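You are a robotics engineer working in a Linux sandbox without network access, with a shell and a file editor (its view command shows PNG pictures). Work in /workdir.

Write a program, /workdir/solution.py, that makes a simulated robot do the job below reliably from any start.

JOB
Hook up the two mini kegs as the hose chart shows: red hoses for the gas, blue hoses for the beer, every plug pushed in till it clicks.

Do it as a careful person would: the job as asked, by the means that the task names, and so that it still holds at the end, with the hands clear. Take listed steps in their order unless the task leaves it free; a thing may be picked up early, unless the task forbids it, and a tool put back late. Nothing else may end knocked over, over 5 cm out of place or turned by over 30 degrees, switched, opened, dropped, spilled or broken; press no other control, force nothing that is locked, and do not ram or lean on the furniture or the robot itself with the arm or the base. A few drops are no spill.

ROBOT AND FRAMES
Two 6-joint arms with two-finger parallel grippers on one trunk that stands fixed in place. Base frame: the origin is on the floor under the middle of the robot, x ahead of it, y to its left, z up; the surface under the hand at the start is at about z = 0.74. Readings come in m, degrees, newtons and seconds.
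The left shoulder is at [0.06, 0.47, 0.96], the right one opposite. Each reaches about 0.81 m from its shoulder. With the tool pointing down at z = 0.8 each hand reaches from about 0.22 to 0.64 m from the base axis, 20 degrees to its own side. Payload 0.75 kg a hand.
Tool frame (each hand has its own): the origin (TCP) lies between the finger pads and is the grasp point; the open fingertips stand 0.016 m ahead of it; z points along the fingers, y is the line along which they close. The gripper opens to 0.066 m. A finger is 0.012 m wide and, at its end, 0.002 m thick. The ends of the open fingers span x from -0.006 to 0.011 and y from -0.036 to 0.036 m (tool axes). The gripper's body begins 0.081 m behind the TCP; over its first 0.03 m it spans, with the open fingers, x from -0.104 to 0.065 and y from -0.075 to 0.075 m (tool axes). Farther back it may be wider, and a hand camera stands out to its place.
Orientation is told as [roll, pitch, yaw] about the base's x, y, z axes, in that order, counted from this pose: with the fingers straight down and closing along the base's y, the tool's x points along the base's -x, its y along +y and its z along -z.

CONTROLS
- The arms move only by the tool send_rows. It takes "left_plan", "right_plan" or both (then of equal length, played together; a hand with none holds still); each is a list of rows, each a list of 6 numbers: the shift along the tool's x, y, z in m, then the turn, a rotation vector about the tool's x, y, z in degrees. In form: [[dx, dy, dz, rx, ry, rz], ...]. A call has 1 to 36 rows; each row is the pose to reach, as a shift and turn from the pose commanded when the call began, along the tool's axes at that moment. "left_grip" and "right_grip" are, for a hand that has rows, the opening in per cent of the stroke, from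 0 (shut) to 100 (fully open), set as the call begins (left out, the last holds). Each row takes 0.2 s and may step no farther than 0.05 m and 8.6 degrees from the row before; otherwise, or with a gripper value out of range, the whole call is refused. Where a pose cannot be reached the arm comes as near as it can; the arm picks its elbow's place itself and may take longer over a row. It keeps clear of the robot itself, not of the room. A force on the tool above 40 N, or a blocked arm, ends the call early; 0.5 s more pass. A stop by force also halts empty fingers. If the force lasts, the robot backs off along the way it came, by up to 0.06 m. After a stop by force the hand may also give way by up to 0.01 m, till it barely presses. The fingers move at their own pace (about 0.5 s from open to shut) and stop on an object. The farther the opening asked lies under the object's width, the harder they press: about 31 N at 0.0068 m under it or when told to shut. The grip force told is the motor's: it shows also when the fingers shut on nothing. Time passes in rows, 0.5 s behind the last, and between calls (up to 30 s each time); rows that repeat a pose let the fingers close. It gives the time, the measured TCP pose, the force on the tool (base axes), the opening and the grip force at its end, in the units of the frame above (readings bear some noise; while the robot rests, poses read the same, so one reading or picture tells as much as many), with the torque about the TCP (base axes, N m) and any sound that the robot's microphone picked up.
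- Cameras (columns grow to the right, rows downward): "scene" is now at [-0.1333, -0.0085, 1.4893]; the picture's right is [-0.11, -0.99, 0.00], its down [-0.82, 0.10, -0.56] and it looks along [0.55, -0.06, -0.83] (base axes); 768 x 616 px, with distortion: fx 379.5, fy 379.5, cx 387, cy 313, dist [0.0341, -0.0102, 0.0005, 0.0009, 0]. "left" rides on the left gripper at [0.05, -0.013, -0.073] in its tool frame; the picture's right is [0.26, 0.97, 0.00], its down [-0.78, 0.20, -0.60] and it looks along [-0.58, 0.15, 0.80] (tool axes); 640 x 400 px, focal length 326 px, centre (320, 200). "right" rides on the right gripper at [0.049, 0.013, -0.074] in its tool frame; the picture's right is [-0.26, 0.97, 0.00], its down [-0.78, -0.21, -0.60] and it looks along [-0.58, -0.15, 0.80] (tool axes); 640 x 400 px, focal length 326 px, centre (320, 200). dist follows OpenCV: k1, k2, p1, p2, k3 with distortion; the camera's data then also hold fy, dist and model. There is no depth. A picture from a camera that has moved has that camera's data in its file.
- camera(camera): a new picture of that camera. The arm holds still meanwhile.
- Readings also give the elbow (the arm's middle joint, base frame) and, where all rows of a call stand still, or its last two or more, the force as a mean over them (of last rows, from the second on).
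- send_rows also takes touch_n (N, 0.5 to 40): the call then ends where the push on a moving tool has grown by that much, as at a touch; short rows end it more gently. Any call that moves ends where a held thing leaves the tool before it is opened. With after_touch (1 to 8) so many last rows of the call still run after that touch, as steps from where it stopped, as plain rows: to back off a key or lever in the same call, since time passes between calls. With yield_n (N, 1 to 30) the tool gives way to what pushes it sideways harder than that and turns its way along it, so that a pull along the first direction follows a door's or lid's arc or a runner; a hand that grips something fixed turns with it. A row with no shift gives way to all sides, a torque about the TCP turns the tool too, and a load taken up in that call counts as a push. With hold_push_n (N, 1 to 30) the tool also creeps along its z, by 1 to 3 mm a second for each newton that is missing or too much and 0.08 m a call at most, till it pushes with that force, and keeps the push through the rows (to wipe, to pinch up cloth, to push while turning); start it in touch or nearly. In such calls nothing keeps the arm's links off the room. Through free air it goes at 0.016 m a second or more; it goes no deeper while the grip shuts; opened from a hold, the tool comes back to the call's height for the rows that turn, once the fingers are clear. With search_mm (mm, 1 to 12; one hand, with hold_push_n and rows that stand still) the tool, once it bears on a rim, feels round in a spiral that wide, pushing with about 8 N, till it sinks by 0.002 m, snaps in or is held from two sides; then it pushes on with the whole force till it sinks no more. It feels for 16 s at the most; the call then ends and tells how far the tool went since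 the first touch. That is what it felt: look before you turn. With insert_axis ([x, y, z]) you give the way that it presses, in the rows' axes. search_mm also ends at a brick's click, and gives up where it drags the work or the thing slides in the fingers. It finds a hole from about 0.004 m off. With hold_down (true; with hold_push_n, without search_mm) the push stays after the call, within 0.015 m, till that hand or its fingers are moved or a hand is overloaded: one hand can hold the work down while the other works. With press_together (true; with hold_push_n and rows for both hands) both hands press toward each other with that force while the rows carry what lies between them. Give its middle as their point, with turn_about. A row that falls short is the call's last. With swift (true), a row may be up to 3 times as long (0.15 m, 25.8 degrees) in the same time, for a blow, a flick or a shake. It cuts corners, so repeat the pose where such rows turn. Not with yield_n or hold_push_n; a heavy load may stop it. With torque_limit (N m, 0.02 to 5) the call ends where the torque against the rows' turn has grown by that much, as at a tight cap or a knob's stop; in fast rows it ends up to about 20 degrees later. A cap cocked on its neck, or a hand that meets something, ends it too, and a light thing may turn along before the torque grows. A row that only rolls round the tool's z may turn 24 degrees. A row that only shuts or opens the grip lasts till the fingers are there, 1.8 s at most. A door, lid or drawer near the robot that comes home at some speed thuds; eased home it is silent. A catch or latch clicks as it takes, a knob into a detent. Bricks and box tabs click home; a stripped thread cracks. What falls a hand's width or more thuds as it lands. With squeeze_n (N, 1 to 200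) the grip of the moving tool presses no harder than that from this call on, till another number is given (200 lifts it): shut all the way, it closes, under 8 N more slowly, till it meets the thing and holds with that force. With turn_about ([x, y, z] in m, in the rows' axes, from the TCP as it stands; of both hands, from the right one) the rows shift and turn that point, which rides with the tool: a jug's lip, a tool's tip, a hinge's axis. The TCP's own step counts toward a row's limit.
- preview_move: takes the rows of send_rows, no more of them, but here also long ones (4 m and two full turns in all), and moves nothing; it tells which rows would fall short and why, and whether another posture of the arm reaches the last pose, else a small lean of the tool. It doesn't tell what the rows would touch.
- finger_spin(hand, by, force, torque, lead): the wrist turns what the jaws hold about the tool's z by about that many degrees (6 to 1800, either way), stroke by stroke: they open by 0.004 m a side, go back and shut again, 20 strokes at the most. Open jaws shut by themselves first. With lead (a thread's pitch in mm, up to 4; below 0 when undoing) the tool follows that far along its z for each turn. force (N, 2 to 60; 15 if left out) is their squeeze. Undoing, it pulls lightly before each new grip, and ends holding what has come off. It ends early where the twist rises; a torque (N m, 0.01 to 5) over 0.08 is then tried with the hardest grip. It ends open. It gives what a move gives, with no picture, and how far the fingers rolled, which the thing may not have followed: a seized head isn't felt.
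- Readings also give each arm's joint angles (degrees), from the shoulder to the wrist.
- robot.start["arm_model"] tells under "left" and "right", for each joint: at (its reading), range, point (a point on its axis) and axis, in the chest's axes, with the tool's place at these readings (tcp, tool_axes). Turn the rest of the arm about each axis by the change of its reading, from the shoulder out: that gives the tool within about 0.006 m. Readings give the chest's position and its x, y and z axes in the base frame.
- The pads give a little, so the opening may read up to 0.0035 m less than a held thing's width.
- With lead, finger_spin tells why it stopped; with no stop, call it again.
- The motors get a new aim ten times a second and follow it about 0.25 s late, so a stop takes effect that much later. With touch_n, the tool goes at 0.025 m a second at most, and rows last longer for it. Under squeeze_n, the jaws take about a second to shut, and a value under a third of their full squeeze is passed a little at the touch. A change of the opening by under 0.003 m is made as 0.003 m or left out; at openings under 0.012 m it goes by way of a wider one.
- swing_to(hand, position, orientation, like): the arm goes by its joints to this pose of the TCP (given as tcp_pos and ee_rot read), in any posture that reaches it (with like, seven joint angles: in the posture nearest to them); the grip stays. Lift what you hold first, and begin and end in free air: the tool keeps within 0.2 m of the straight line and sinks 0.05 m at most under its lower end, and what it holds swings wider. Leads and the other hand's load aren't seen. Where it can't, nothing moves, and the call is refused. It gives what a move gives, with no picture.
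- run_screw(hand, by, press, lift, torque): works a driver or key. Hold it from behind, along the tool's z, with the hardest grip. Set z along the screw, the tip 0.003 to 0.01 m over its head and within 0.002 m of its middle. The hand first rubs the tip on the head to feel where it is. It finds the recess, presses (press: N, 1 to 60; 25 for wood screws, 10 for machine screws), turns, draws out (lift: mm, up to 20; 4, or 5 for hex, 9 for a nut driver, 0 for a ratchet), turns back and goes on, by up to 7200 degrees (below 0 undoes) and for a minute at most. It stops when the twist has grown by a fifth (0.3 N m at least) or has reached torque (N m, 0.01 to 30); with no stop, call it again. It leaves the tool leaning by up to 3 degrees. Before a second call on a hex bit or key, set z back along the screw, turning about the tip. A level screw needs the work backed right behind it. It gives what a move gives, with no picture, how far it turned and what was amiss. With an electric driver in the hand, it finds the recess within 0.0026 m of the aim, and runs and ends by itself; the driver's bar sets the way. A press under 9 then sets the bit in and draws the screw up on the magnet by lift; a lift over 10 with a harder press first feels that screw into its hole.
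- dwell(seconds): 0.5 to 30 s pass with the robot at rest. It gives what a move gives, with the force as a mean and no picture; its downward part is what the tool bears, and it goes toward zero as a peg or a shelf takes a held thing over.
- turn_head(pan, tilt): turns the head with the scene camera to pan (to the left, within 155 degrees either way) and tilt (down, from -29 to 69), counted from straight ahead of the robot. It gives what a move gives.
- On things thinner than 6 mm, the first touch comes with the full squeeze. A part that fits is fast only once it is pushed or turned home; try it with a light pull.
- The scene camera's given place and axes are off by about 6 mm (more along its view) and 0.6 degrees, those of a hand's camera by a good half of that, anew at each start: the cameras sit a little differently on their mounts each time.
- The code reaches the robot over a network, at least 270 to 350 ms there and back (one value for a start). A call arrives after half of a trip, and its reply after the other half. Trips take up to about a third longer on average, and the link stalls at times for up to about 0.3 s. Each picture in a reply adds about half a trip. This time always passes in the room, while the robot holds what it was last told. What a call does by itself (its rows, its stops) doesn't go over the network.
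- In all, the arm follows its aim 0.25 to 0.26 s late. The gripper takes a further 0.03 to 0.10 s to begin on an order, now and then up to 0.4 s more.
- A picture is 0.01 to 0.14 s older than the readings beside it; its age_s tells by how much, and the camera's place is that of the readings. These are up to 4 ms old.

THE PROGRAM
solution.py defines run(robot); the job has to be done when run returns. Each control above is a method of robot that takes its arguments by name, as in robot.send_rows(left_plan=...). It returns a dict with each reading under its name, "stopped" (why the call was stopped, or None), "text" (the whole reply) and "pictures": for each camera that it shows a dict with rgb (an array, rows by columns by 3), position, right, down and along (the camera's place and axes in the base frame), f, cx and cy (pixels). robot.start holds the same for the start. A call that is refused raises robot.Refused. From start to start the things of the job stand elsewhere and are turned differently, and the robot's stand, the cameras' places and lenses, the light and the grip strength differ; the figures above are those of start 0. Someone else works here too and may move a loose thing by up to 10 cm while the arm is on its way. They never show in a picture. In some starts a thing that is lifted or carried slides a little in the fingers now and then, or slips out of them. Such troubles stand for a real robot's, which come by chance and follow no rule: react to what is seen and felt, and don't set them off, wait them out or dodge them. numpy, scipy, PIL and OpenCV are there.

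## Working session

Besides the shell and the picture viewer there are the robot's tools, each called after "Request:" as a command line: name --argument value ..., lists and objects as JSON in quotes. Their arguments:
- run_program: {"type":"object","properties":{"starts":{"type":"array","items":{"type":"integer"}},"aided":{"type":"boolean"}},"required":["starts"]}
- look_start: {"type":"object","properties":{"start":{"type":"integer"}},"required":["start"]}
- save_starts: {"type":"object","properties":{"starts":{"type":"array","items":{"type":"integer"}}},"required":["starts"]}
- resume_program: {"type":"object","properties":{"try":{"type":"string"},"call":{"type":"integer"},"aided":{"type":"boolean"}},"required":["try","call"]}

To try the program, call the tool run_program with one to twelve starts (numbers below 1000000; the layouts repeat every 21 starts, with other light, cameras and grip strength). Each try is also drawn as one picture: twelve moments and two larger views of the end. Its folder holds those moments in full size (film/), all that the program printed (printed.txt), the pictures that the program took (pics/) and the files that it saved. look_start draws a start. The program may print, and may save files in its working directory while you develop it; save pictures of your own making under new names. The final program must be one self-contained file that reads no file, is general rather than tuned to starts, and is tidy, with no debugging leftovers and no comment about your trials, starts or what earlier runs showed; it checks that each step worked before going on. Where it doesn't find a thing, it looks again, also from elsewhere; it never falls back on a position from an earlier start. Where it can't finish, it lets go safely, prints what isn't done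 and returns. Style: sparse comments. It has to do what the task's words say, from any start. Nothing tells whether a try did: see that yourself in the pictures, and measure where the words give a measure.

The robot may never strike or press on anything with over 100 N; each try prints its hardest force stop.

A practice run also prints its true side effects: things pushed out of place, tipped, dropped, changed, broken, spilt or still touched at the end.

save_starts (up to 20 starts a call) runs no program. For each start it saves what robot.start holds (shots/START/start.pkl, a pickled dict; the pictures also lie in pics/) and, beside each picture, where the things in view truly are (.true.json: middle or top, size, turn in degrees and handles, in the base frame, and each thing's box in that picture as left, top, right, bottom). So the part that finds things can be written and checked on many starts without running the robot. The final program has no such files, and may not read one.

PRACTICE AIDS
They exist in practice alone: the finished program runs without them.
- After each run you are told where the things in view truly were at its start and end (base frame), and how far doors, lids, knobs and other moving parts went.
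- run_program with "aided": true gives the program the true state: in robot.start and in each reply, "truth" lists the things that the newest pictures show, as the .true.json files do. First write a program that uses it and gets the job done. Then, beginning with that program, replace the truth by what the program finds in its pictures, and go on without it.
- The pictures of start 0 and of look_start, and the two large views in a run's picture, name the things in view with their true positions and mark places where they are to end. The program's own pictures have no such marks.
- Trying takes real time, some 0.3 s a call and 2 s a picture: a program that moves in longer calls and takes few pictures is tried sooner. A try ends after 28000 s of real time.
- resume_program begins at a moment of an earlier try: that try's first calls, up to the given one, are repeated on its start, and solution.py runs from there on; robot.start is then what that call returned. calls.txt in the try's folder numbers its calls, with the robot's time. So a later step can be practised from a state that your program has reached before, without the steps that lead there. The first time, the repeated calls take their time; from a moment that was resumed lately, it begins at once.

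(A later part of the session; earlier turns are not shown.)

View /workdir/v/m.png

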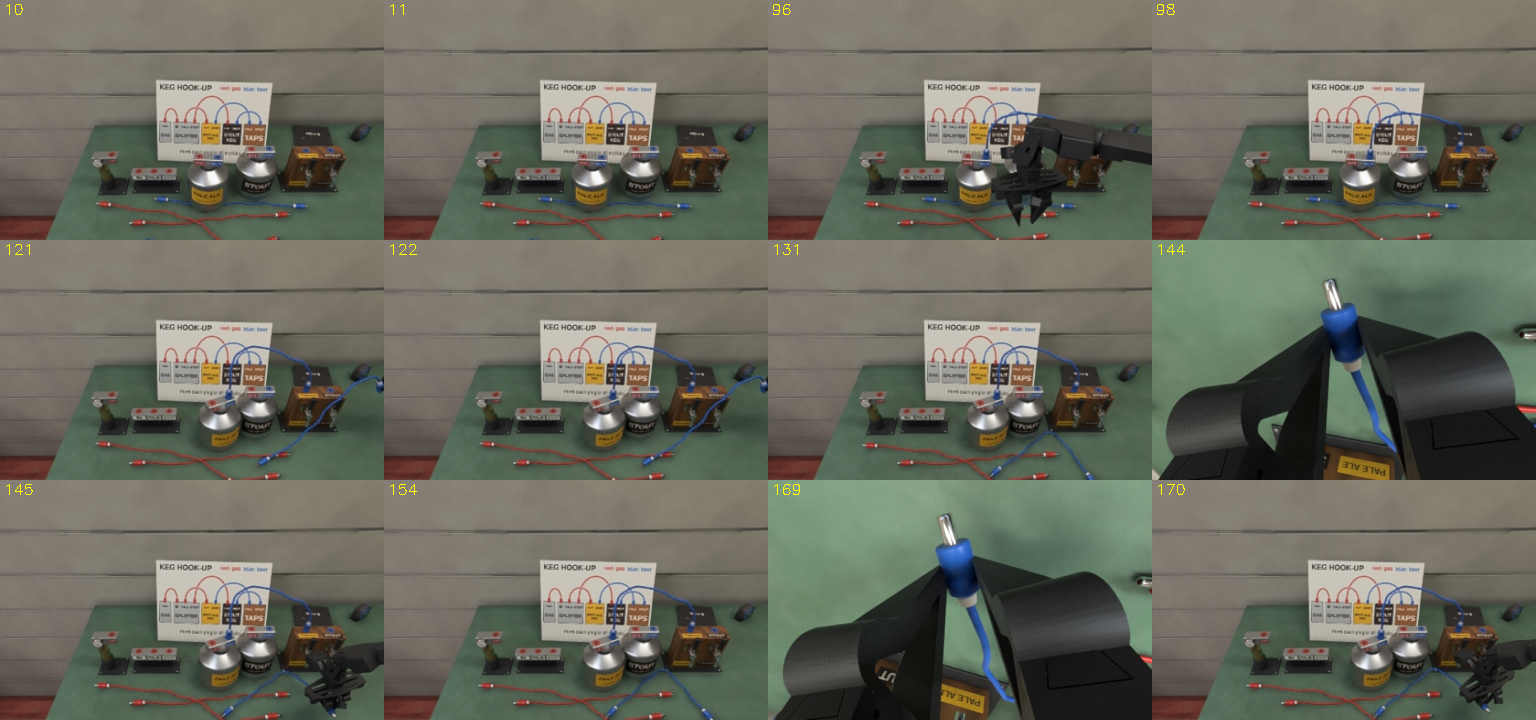

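```bash
cd /workdir/dev; cat p_job.py
```

```text
# ---------------------------------------------------------------- the job

PARK = np.array([0.25, 0.45, 1.1])
HEAD_POSES = ((0, 48), (-14, 56), (14, 56), (0, 40))
AIM_OFFSETS = 0.001 * np.array([(-0.7, 0), (0.7, 0), (-2.2, 0), (-0.7, 1.6), (-0.7, -1.6)])


class Job:
    def __init__(self, robot):
        self.robot, self.state = robot, robot.start
        self.arms = [Arm(self, 'left'), Arm(self, 'right')]
        self.clicks = 0
        self.sockets, self.mounts, self.filled = {}, {}, set()
        self.arm = self.held = self.colour = self.expected = None
        self.tried, self.others, self.rests, self.pitch = [], [], [], PITCH
        self.shift = np.zeros(3)

    def call(self, name, **arguments):
        try:
            reply = getattr(self.robot, name)(**arguments)
        except self.robot.Refused as refusal:
            raise Trouble(f'{name} was refused: {refusal}') from None
        self.clicks += any(word in str(reply.get('heard')) for word in ('snap', 'click'))
        self.state = {**self.state, **reply}
        if reply.get('heard'): self.log('heard', name, reply['heard'])  #D
        return reply

    def log(self, *what):  #D
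        print('%3d %4d' % (self.robot.n, self.state['clock']), *[np.round(w, 3) if isinstance(w, (float, np.floating)) else w for w in what])  #D
  #D
    def true_plug(self, p):  #D
        return [(t['centre'], t['tilt']) for t in self.truth or [] if 'plug' in t['name'] and norm(np.array(t['centre']) - p) < 0.04]  #D
  #D
    def spy(self, camera='scene', colour=None):  #D
        reply = self.robot.spy(camera)  #D
        if reply: self.log('  spy', camera, [(t['centre'], t['tilt']) for t in reply.get('truth') or [] if t['name'] == self.colour + ' plug' and t['centre'][2] > 0.751])  #D
  #D
    def look(self, camera):
        reply = self.call('camera', camera=camera)
        self.truth = reply.get('truth')  #D
        return View(reply['pictures'][camera], self.mounts.get(camera, np.zeros(3)))

    def room(self, arm, hose=None):
        hoses = [hose_beads(seated(self.sockets[a]), seated(self.sockets[b]))
                 for _, a, b in HOSES if a in self.filled and b in self.filled]
        if hose is not None:
            hoses.append(hose_beads(*[Part(end.centre - self.shift, end.axis) for end in hose]))
        return Room(arm, equipment_beads(self.sockets, self.filled), hoses, self.shift)

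    def anchored(self, anchor, plug):
        return None if anchor is None else (seated(self.sockets[anchor] + self.shift), plug)

    # Moving about

    def travel(self, arm, pose, hose=None, grip=None):
        room, cost = self.room(arm, hose), np.inf
        if self.held is not None:
            cost, path = room.route(carry_path(arm.pose, self.held, pose))
        if not np.isfinite(cost):
            if self.held is not None: self.log('carry by joints')  #D
            cost, path = room.route(arm.sweep(*pose))
        self.log('travel', arm.side, pose[0], 'cost', cost, 'gap', min(room.gap(room.hard, *x) for x in path))  #D
        arm.trace(path, grip)

    def park(self, arm):
        pose = PARK * [1, arm.left, 1], TOOL_DOWN
        if self.sockets and norm(arm.pose[0] - pose[0]) > 0.05:
            try:
                self.travel(arm, pose)
            except Trouble:
                self.slip_out(arm)
                raise
        if not arm.aim_known or norm(arm.pose[0] - pose[0]) > 0.05:
            arm.swing(*pose)

    def back_away(self, arm, opening, distance=0.07):
        self.held = None
        arm.relax()
        arm.grip(opening)
        p, R = arm.pose
        ways = [distance * (0.3 * UP - R[:, 2]), -0.03 * R[:, 2], 0.05 * UP, 0.02 * UP]
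        arm.nudge(p + next((way for way in ways if np.isfinite(arm.strain(p + way, R))), 0), R, 0.012)
        self.arm = None

    def slip_out(self, arm):
        """Tips the hand forward and draws it back, so that a loop of hose slides off the lump on its back."""
        p, R = arm.pose
        room, azimuth = self.room(arm), bearing(np.cross(R[:, 1], UP))
        options = []
        for dip, back, up in itertools.product((105, 90, 75, 60), (0.12, 0.08, 0.04), (-0.03, 0, 0.03)):
            tipped = facing(azimuth, np.radians(dip))
            start = p + R @ LUMP - tipped @ LUMP + up * UP
            poses = (start, tipped), (start - back * level(azimuth), tipped)
            path = between((p, R), poses[0], 0.02, 6) + between(*poses, 0.025, 6)
            cost = sum(room.cost(*pose, 0.04) for pose in poses) + 100 * max(0, BENCH + 0.08 - start[2])
            options.append((cost + (105 - dip) / 15 - 30 * back + 25 * up, path))
        for cost, path in sorted(options, key=first):
            if cost < 10 and all(np.isfinite(arm.strain(*pose)) for pose in path):
                self.log('slip out', cost, path[-1][0], path[-1][1][:, 2])  #D
                arm.trace(path)
                return

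    # Finding things

    def calibrate(self, arm):
        """Finds where the hand's camera truly sits, from two pictures of the open fingers that agree."""
        fits = []
        for aside in (0.33, 0.45, 0.25, 0.39):
            arm.swing(PARK * [1, aside / PARK[1] * arm.left, 1], TOOL_DOWN)
            if arm.reading('grip_width') < 0.06:
                arm.grip(100)
            view = self.look(arm.side)
            fits.append(fit_mount(view, *arm.pose, arm.reading('grip_width')))
            self.log('mount', arm.side, fits[-1][0] * 1000, fits[-1][1])  #D
            if any(norm(fits[-1][0] - mount) < 0.0015 for mount, _ in fits[:-1]):
                break
        self.mounts[arm.side] = max(fits, key=lambda fit: fit[1])[0]
        arm.eye = arm.eye + view.R @ self.mounts[arm.side] @ arm.pose[1]

    def survey(self):
        for pan, tilt in HEAD_POSES:
            self.call('turn_head', pan=pan, tilt=tilt)
            sockets, scores = find_sockets(self.look('scene'))
            self.log('survey', np.round(scores, 2), *[v[:2] for v in sockets.values()])  #D
            if (np.array(scores) > [0.2, 0.15, 0.08, 0.4, 0.4]).all():
                self.sockets = sockets
                return
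        raise Trouble('the sockets were not found')

    def overviews(self):
        """Pictures of the bench from one head pose after another. The kegs stand loose, so they are followed."""
        for i, (pan, tilt) in enumerate(HEAD_POSES):
            if norm(np.subtract(self.state['head pan, tilt'], (pan, tilt))) > 2:
                self.call('turn_head', pan=pan, tilt=tilt)
            view = self.look('scene')
            kegs = find_kegs(view, self.sockets['splitter IN'], self.sockets['tap PALE'])
            for (gas, beer, score), names in zip(kegs, (SOCKETS[4:6], SOCKETS[6:8])):
                moved = max(norm(gas - self.sockets[names[0]]), norm(beer - self.sockets[names[1]]))
                if i == 0 and score > 0.45 and moved > 0.012 + 0.012 * len(self.filled & set(names)):
                    self.log('KEG MOVED', names, moved, gas, beer)  #D
                    self.sockets.update(zip(names, (gas, beer)))
            yield view

    def bench_plugs(self, view, colour=None):
        return find_bench_plugs(view, colour or self.colour, self.sockets['splitter IN'][0] + 0.03)

    def free_end(self, view, plugs, anchor):
        """Which of the plugs is the loose one of the hose that sits in the anchor socket, if any."""
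        start = self.sockets[anchor] + 0.02 * UP
        edge = level_grid((0.235, 0.236), (-0.75, 0.75), BENCH + 0.01, 0.006)[0]
        plugs = [plug for plug in plugs if norm(plug.centre - start) < HOSE_LENGTH + 0.05]
        gaps = gaps_from(view, self.colour, start, [*(plug.centre for plug in plugs), *edge])
        gaps = np.minimum(gaps - min(gaps.min(), 0.06 + gaps.min() / 2), 0.16) / 0.04
        options = [(min(gaps[len(plugs):].min() + 2, 6.5), None)]
        for doubt, plug in zip(gaps, plugs):
            doubt += 14 * max(0, 0.95 - plug.score)
            doubt += min(norm(plug.centre - self.expected.centre) / 0.08, 2) if self.expected else 0
            doubt += 3 * any(norm(plug.centre - other.centre) < 0.008 for other in self.others)
            options.append((doubt, plug))
        self.log('free end', [(p and p.centre[:2].round(3).tolist(), p and round(p.score, 1), round(float(d), 1)) for d, p in options], self.expected and self.expected.centre)  #D
        return min(options, key=first)[1]

    def tries_at(self, plug, arm):
        return sum(norm(plug.centre - place) < 0.02 and other is arm for place, other in self.tried)

    def sight_plug(self, arm, guess, searches, others=()):
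        """The plug near the guess, unless it is rather one of the others. Each search is (radius, spread of axis)."""
        def miss(fit, plug):
            return norm(fit.centre - plug.centre) + angle(fit.axis, plug.axis) / 4000

        view, found = self.look(arm.side), []
        for radius, sd_axis in searches:
            found += [fit for fit in find_plugs(view, self.colour, *guess[:2], radius, sd_axis)
                      if fit.score > 0.5 and norm(fit.centre - guess.centre) < 1.5 * radius + 0.005
                      and all(miss(fit, guess) < miss(fit, other) for other in others)]
            if any(fit.score > 0.65 for fit in found):
                break
        self.log('  sight', [(f.centre.round(3).tolist(), f.axis.round(2).tolist(), round(f.score, 2)) for f in found], self.true_plug(guess.centre))  #D
        return max(found, default=None, key=lambda fit: fit.score - 0.1 * miss(fit, guess) / radius)

    def check_hold(self, arm):
        """Looks how the plug sits in the fingers, and returns the picture."""
        view, (p, R) = self.look(arm.side), arm.pose
        if not 0.011 < arm.reading('grip_width') < 0.0205:
            raise Trouble('the fingers do not hold a plug')
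        fit = fit_held(view, self.colour, p + R @ self.held.centre, R @ self.held.axis, R[:, 1])
        if fit.score > 0.5:
            self.held = Part((fit.centre - p) @ R, fit.axis @ R, fit.score)
        else:
            self.held = self.held._replace(score=(self.held.score + fit.score) / 2)
        self.log('  held', (self.held.centre * 1000).round(1), 'pitch %.1f side %.1f' % (held_pitch(self.held), np.degrees(self.held.axis[1])), fit.score, arm.reading('grip_width'), self.true_plug(p))  #D
        return view

    def need_good_hold(self):
        held = self.held
        if held.score < 0.42 or bite(held) < 0.003 or not (26 < held_pitch(held) < 56 and 0.012 < jutting(held) < 0.028):
            raise Trouble('the plug sits badly in the fingers')

    def sight_socket(self, arm, name, azimuth, far_end):
        """The socket's ring, told from its neighbours by the pattern that they make together."""
        colour = {socket: colour for colour, *ends in HOSES for socket in ends}
        others = [place - self.sockets[name] for other, place in self.sockets.items()
                  if other != name and other not in self.filled and colour[other] == self.colour]
        guess, room = self.sockets[name], self.room(arm)
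        towards = (far_end - guess)[1] * arm.left > 0
        sightings = []
        for view in (0, 1, 3, 2) if towards else (1, 0, 2, 3):
            poses = {turn: lookout(guess, azimuth + turn, arm, view) for turn in np.arange(-4, 5) * 0.2}
            cost, pose = min(((room.cost(*pose) + 6 * turn ** 2, pose) for turn, pose in poses.items()), key=first)
            if cost > 10:
                continue
            self.travel(arm, pose)
            rings = [ring for ring in find_rings(self.check_hold(arm), self.colour, guess, UP, 0.1)
                     if ring.score > 0.4 and abs(ring.centre[2] - guess[2]) < 0.035]
            for ring in rings:
                mates = sum(any(norm(mate.centre - ring.centre - step) < 0.014 for mate in rings) for step in others)
                sightings.append((2 * ring.score + 0.8 * mates - (norm(ring.centre - guess) / 0.04) ** 2, ring))
            self.log('  rings', [((r.centre - guess).round(3).tolist(), round(r.score, 2), round(m, 2)) for m, r in sightings])  #D
            merit, ring = max(sightings, key=first, default=(-1, None))
            if merit > 0.4 and ring.score > 0.8:
                break
        merit, ring = max(sightings, key=first, default=(-1, None))
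        if merit < 0.3:
            raise Trouble(f'{name} was not seen')
        self.shift = ring.centre - guess
        return ring

    def sight_ring(self, arm, ring, *radii):
        view, found = self.check_hold(arm), []
        self.need_good_hold()
        for radius in radii:
            found += [fit for fit in find_rings(view, self.colour, *ring[:2], radius)
                      if fit.score > 0.45 and norm(fit.centre - ring.centre) < radius + 0.006]
            if any(fit.score > 0.7 for fit in found):
                break
        self.log('  ring', [(r.centre, r.axis.round(3), round(r.score, 2)) for r in sorted(found, key=lambda r: -r.score)][:1])  #D
        return max(found, key=lambda fit: fit.score, default=None)

    def approach(self, arm, ring, azimuth):
        """Brings the plug over the socket look by look, till the ring is seen where it was expected."""
        room = self.room(arm)
        steep = hold_at(max(held_pitch(self.held), 39))._replace(centre=self.held.centre)
        poses = [peeking(arm, steep, ring, azimuth, 0.024, -0.003, side * 0.02 * arm.left) for side in (1, -1)]
        for cost, pose in sorted(((np.round(room.cost(*pose)), pose) for pose in poses), key=first):
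            if cost < 15:
                arm.nudge(*pose)
                seen = self.sight_ring(arm, ring, 0.022)
                if seen is not None and seen.score > 0.6:
                    ring = seen
                    break
        else:
            return None
        for beyond in (0.005, 0.005, 0.008, 0.003):
            arm.nudge(*peeking(arm, self.held, ring, azimuth, 0.006 + beyond, beyond), 0.01)
            seen = self.sight_ring(arm, ring, 0.007, 0.025)
            if seen is not None:
                settled, ring = norm(seen.centre - ring.centre) < 0.0055 and seen.score > 0.6, seen
                if settled:
                    return ring
        return None

    # Handling a plug

    def pick(self, arm, plug, anchor, plugs):
        """Closes in on one of the plugs look by look, grasps it and lifts it."""
        def grasp(*near):
            cost, p, R = self.room(arm, self.anchored(anchor, plug)).grasp(plug, self.pitch, *near)
            if p is not None: self.log('  grasp', arm.side, 'cost', cost, 'pitch', np.degrees(np.arcsin(plug.axis @ R[:, 2])), 'y_z', R[2, 1])  #D
            if cost > 25:
                raise Trouble('there is no room to grasp a plug')
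            return p, R

        def sighted(*searches):
            seen = self.sight_plug(arm, plug, searches, others)
            if seen is None:
                raise Trouble('a plug is not where it was')
            return seen

        self.tried.append((plug.centre, arm))
< truncated lines 283-384 >
...ways
        gaps = gaps_from(view, self.colour, socket + 0.02 * UP, places.reshape(-1, 3)).reshape(len(radii), -1)
        gaps += places[..., 0] < 0.26
        for radius, row, arm, flip in ((*a, *b) for a in zip(radii, gaps) for b in itertools.product(self.arms, (0, 1))):
            def pinch(azimuth, radius, height):
                tip = middle + radius * level(azimuth) + (height - 0.03) * UP
                return tip, facing(azimuth + flip * np.pi, np.pi / 2)

            room, start = self.room(arm), bearing(ways[row.argmin()])
            cost = (row.min() - gaps.min()) / 0.02 - 25 * radius + room.cost(*pinch(start, radius, 0.024))
            for wait, spot in spots[:10]:
                turn = wrapped(bearing(spot.axis) - start)
                path = [pinch(start + t, radius - 0.03, 0.1) for t in np.linspace(0, turn, 2 + int(abs(turn) / 0.08))]
                end = pinch(start + turn, radius - 0.02, 0.035)
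                bother = wait + room.cost(*path[-1]) + room.cost(*end) + abs(turn) + 20 * max(0, 0.25 - abs(turn))
                options.append((cost + bother, arm, pinch(start, radius, 0.024), path + [end], spot))
        cost, arm, (p, R), path, spot = min(options, key=first)
        self.log('DRAG', arm.side, cost, gaps.min(), p, path[-1][0])  #D
        if gaps.min() > 0.3 or cost > 40:
            raise Trouble('the loose end of a hose was not found')
        self.arm = arm
        self.travel(arm, (p + 0.12 * UP, R), grip=100)
        self.spy(arm.side)  #D
        arm.nudge(p, R)
        self.spy(arm.side)  #D
        arm.grip(0)
        self.log('  pinched', arm.reading('grip_width'))  #D
        if arm.reading('grip_width') < 0.0005:
            raise Trouble('the fingers missed the hose')
        arm.trace(between(arm.pose, path[0], 0.015, 4) + path[1:-1] + between(*path[-2:], 0.015, 4))
        self.spy()  #D
        self.expected = spot
        self.back_away(arm, 60)

    def depth(self, arm, ring):
        p, R = arm.pose
        return (ring.centre - p - R @ tip_of(self.held)) @ ring.axis

    def enter(self, arm, ring, azimuth):
        """Works the tip into the socket as far as the catch, and gives the ring as last seen; None if it fails."""
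        def over(height, offset=(0, 0)):
            forward = unit(np.cross(level(azimuth + np.pi / 2), ring.axis))
            tip = ring.centre + height * ring.axis + offset[0] * forward + offset[1] * np.cross(ring.axis, forward)
            return holding(self.held, tip, upright(self.held, azimuth, ring.axis))

        clicks = self.clicks
        for offset in AIM_OFFSETS:
            arm.nudge(*over(0.006, offset), 0.005)
            ring = self.sight_ring(arm, ring, 0.005) or ring
            for height in (0.004, 0.001, -0.002):
                if height < 0: pre = (arm.pose[0] - over(0)[0]) @ rot(UP * azimuth) * 1000  #D
                arm.nudge(*over(height, offset))
            if self.depth(arm, ring) < -0.005:
                self.log('  BLOCKED', self.depth(arm, ring) * 1000)  #D
                break
            arm.press(-ring.axis, 10, 3)
            self.log('  try', offset * 1000, 'pre', pre.round(1), 'end', ((arm.pose[0] - over(0)[0]) @ rot(UP * azimuth) * 1000).round(1), arm.reading('wrist_force'))  #D
            if 0.0028 < self.depth(arm, ring) < 0.006:
                arm.press(-ring.axis, 13, 2)
            arm.relax()
            self.check_hold(arm)
            self.log('  depth', self.depth(arm, ring) * 1000)  #D
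            if 0.0045 < self.depth(arm, ring) < 0.015 or self.clicks > clicks:
                return ring
            arm.nudge(arm.pose[0] + (0.009 + self.depth(arm, ring)) * ring.axis, arm.pose[1], 0.003)
        arm.nudge(arm.pose[0] + 0.03 * ring.axis, arm.pose[1], 0.006)
        return None

    def straighten(self, arm, ring, azimuth, held):
        """Stands the plug upright about the part of its stem that is in the socket."""
        p, R = arm.pose
        deep = self.depth(arm, ring) / 2
        tip = p + R @ (tip_of(self.held) - deep * self.held.axis) - deep * ring.axis
        self.log('  lean', (np.degrees(-R @ self.held.axis - ring.axis) @ rot(UP * azimuth)).round(1), 'hole', ((tip - ring.centre) @ rot(UP * azimuth) * 1000).round(1))  #D
        if norm(np.cross(tip - ring.centre, ring.axis)) > 0.0065:
            raise Trouble('the plug is beside its socket')
        arm.nudge(*holding(held, tip, upright(held, azimuth, ring.axis)))

    def push_home(self, arm, ring, azimuth):
        """Presses the plug in till it clicks, and takes it anew whenever it sits low or askew in the fingers."""
        clicks = self.clicks
        for force, sway in ((16, 0), (18, 2.5), (20, 4), (24, 2), (24, 4), (28, 3)):
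            if jutting(self.held) < 0.017 or abs(held_pitch(self.held) - self.pitch) > 10:
                self.log('  regrip')  #D
                higher = hold_at(self.pitch)._replace(centre=GRASP_POINT + 0.002 * hold_at(self.pitch).axis)
                arm.grip(40)
                self.straighten(arm, ring, azimuth, higher)
                arm.grip(0)
                self.held = higher
                self.check_hold(arm)
            self.straighten(arm, ring, azimuth, self.held)
            p0 = arm.pose[0]  #D
            arm.press(-ring.axis, force, 3, sway)
            self.log('  push', force, ((arm.pose[0] - p0) @ rot(UP * azimuth) * 1000).round(1), arm.reading('wrist_force'))  #D
            if self.clicks > clicks:
                return
            arm.relax()
            self.check_hold(arm)
        raise Trouble('the plug does not click')

    def plug_in(self, arm, name, far_end):
        socket, clicks = self.sockets[name], self.clicks
        dislike = fouling(far_end - socket)
        for _ in range(3):
            self.shift = np.zeros(3)
            costs = self.room(arm).insertion(socket, self.held) + dislike
            ring = self.sight_socket(arm, name, AZIMUTHS[costs.argmin()], far_end)
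            self.spy()  #D
            self.need_good_hold()
            costs = self.room(arm).insertion(ring.centre, self.held) + dislike
            azimuth = AZIMUTHS[costs.argmin()]
            self.log('insert', name, arm.side, 'cost', costs.min(), 'az', np.degrees(azimuth))  #D
            if costs.min() > 25:
                raise Trouble(f'there is no room for the hand at {name}')
            ring = self.approach(arm, ring, azimuth)
            ring = ring and self.enter(arm, ring, azimuth)
            if ring:
                break
            self.log('NOT ENTERED')  #D
            dislike += 3 * np.exp(-((AZIMUTHS - azimuth) / 0.2) ** 2)
        else:
            raise Trouble(f'the plug does not go into {name}')
        self.spy()  #D
        if self.clicks == clicks:
            self.push_home(arm, ring, azimuth)
        self.filled.add(name)
        self.log('SEATED', name)  #D
        self.back_away(arm, 45, 0.03)
        self.slip_out(arm)
        self.spy()  #D

    # Choosing what to do

    def spots(self, view, socket, partner):
        """Places where the loose end of a hose in this socket could wait, as (cost, plug), best first."""
        place, goal = self.sockets[socket], self.sockets[partner]
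        free = ndimage.distance_transform_edt(cv2.blur(np.maximum(*view.colour.values()), (3, 3)) < 0.3)
        plugs = [plug for colour in view.colour for plug in self.bench_plugs(view, colour) if plug.score > 0.8]
        rooms = [self.room(arm) for arm in self.arms]
        costs = [min(room.best_pitch(goal)[1] + fouling(place - goal)) for room in rooms]
        reach = 0.33 if place[2] > 0.86 else 0.375

        def lying(turn, radius):
            way = -level(np.radians(turn))
            return Part(place * [1, 1, 0] + radius * way + (BENCH + 0.013) * UP, nose_down(way, place))

        options = []
        for turn, radius in itertools.product((-68, -58, -48, -38, -26, 26, 38, 48, 58, 68), (reach, reach - 0.03)):
            plug = lying(turn, radius)
            if not self.sockets['tap STOUT'][1] < plug.centre[1] < self.sockets['regulator OUT'][1] + 0.1:
                continue
            cost = min((cost + np.mean([min(room.grasp(lying(turn + miss, radius))[0], 20) for miss in (-7, 0, 7)])
                        for room, cost in zip(rooms, costs) if cost < 20), default=np.inf)
            cost += ((abs(turn) - 50) / 20) ** 2 + 10 * (reach - radius) + max(0, (0.34 - plug.centre[0]) / 0.04) ** 2
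            cost += 2 * (plug.axis[1] * (goal - place)[1] < 0 and 'OUT' not in socket + partner)
            clearance = sample(free, view.project(plug.centre[None]))[0] * view.depth(plug.centre) / view.f
            cost += max(0, 1 - clearance / 0.03)
            cost += sum(3 * max(0, 1 - norm(other.centre - plug.centre) / 0.08) for other in plugs)
            options.append((cost, plug))
        return sorted(options, key=first)

    def crowding(self, view, plug):
        """How much hose lies where the fingers would come down beside a plug."""
        side = unit(np.cross(UP, plug.axis))
        places = np.array([plug.centre + s * plug.axis + t * side for s in (-0.008, 0, 0.008)
                           for t in (-0.024, -0.019, 0.019, 0.024)])
        return sample(np.maximum(*view.colour.values()), view.project(places)).mean()

    def first_end(self, ends):
        """Takes any loose hose and plugs it into one of the two sockets."""
        for view in self.overviews():
            plugs = [Part(centre, unit(axis * [1, 1, 0]), score) for centre, axis, score in self.bench_plugs(view)]
            cost, arm, plug, name, spot = min(self.openings(view, plugs, ends), key=first, default=[np.inf] * 5)
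            if np.isfinite(cost):
                break
        else:
            raise Trouble(f'no loose {self.colour} hose was found within reach')
        self.log('FIRST', name, arm.side, 'cost', cost, plug.centre, plug.axis, 'crowd', self.crowding(view, plug), 'spot', spot.centre)  #D
        self.expected, self.others = spot, plugs
        self.pitch = self.room(arm).best_pitch(self.sockets[name])[0]
        self.rests = [(0, Part(np.array([self.sockets[name][0] - 0.22, plug.centre[1], BENCH + 0.009]),
                               np.array([0, np.copysign(1, plug.axis[1]), 0])))]
        self.pick(arm, plug, None, plugs)
        self.plant(arm, spot)
        self.plug_in(arm, name, spot.centre)

    def openings(self, view, plugs, ends):
        """The ways to begin with a hose, as (cost, arm, plug, socket, spot for its other end)."""
        for name, partner in (ends, ends[::-1]):
            spots = self.spots(view, name, partner)
            for arm in self.arms:
                room = self.room(arm)
                reach = room.best_pitch(self.sockets[name])[1] + 2 * ('keg' in name)
                for plug in plugs if np.isfinite(reach.min()) else []:
                    cost = room.grasp(plug)[0] + 12 * self.crowding(view, plug)
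                    cost += 30 * max(0, 0.95 - plug.score) + 3 * self.tries_at(plug, arm)
                    for wait, spot in spots:
                        turning = min(reach + fouling(spot.axis)) + 5 * (plug.axis[1] * spot.axis[1] > 0)
                        yield cost + wait + turning, arm, plug, name, spot

    def second_end(self, anchor, name):
        """Plugs in the other end, or moves it first to where an arm that reaches the socket can take it."""
        for view in self.overviews():
            plugs = self.bench_plugs(view)
            plug = self.free_end(view, plugs, anchor)
            if plug is not None:
                break
        self.expected, self.others = None, [other for other in plugs if other is not plug and other.score > 0.85]
        self.rests = self.spots(view, anchor, name)[:8]
        options = []
        if plug is not None:
            heading, outward = unit(np.array([plug.axis, plug.centre - self.sockets[anchor]]) * [1, 1, 0])
            way = unit(np.copysign(2, heading @ outward) * heading + outward)
            plug = Part(plug.centre, nose_down(way, self.sockets[anchor]))
            holds = [self.room(arm).best_pitch(self.sockets[name]) for arm in self.arms]
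            easiest = min(costs.min() for _, costs in holds)
            for arm, (pitch, costs) in zip(self.arms, holds):
                cost = self.room(arm, self.anchored(anchor, plug)).grasp(plug, pitch)[0] + 4 * self.tries_at(plug, arm)
                options.append((cost + min(costs.min() - easiest, 9), costs.min() < max(18, easiest + 1), arm, pitch))
        cost, reaches, arm, self.pitch = min(options, key=first, default=(np.inf, False, None, PITCH))
        if plug is not None: self.log('SECOND', name, arm.side, 'cost', cost, reaches, plug.centre)  #D
        if cost > 20:
            self.drag(view, anchor, self.rests)
            return
        self.pick(arm, plug, anchor, plugs)
        if reaches:
            self.stand_up(arm, anchor)
            self.plug_in(arm, name, self.sockets[anchor])

    def clear_hands(self):
        """Lays down what a hand still holds, and parks both arms."""
        for attempt in range(3):
            try:
                if self.held is not None and self.arm.reading('grip_width') > 0.004 and attempt < 2:
                    self.put_down(self.arm)
                elif self.arm is not None:
                    self.back_away(self.arm, 60)
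            except Trouble as trouble:
                print('Trying again:', trouble)
                self.log('TROUBLE in recovery', trouble)  #D
        for arm in self.arms:
            self.park(arm)
        self.shift = np.zeros(3)

    def connect(self, colour, *ends):
        self.colour, self.tried = colour, []
        for _ in range(14):
            todo = [name for name in ends if name not in self.filled]
            try:
                self.clear_hands()
                if not todo:
                    return
                if len(todo) == 2:
                    self.first_end(ends)
                else:
                    self.second_end(ends[ends[0] == todo[0]], todo[0])
            except Trouble as trouble:
                print('Trying again:', trouble)
                self.log('TROUBLE', trouble)  #D
                self.troubles = getattr(self, 'troubles', 0) + 1  #D
                self.spy()  #D
                if self.troubles >= STOP: raise RuntimeError  #D
        self.clear_hands()
        if not self.filled.issuperset(ends):
            raise Trouble(f'the hose from {ends[0]} to {ends[1]} could not be connected')


def run(robot):
    job = Job(robot)
    try:
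        for arm in job.arms:
            job.calibrate(arm)
            job.park(arm)
        job.survey()
        for hose in HOSES:
            job.connect(*hose)
    except Trouble as trouble:
        print('Giving up:', trouble)
    job.look('scene')  #D
    missing = [name for name in SOCKETS if name not in job.filled]
    print('Not plugged in: ' + ', '.join(missing) if missing else 'All five hoses are plugged in.')
```

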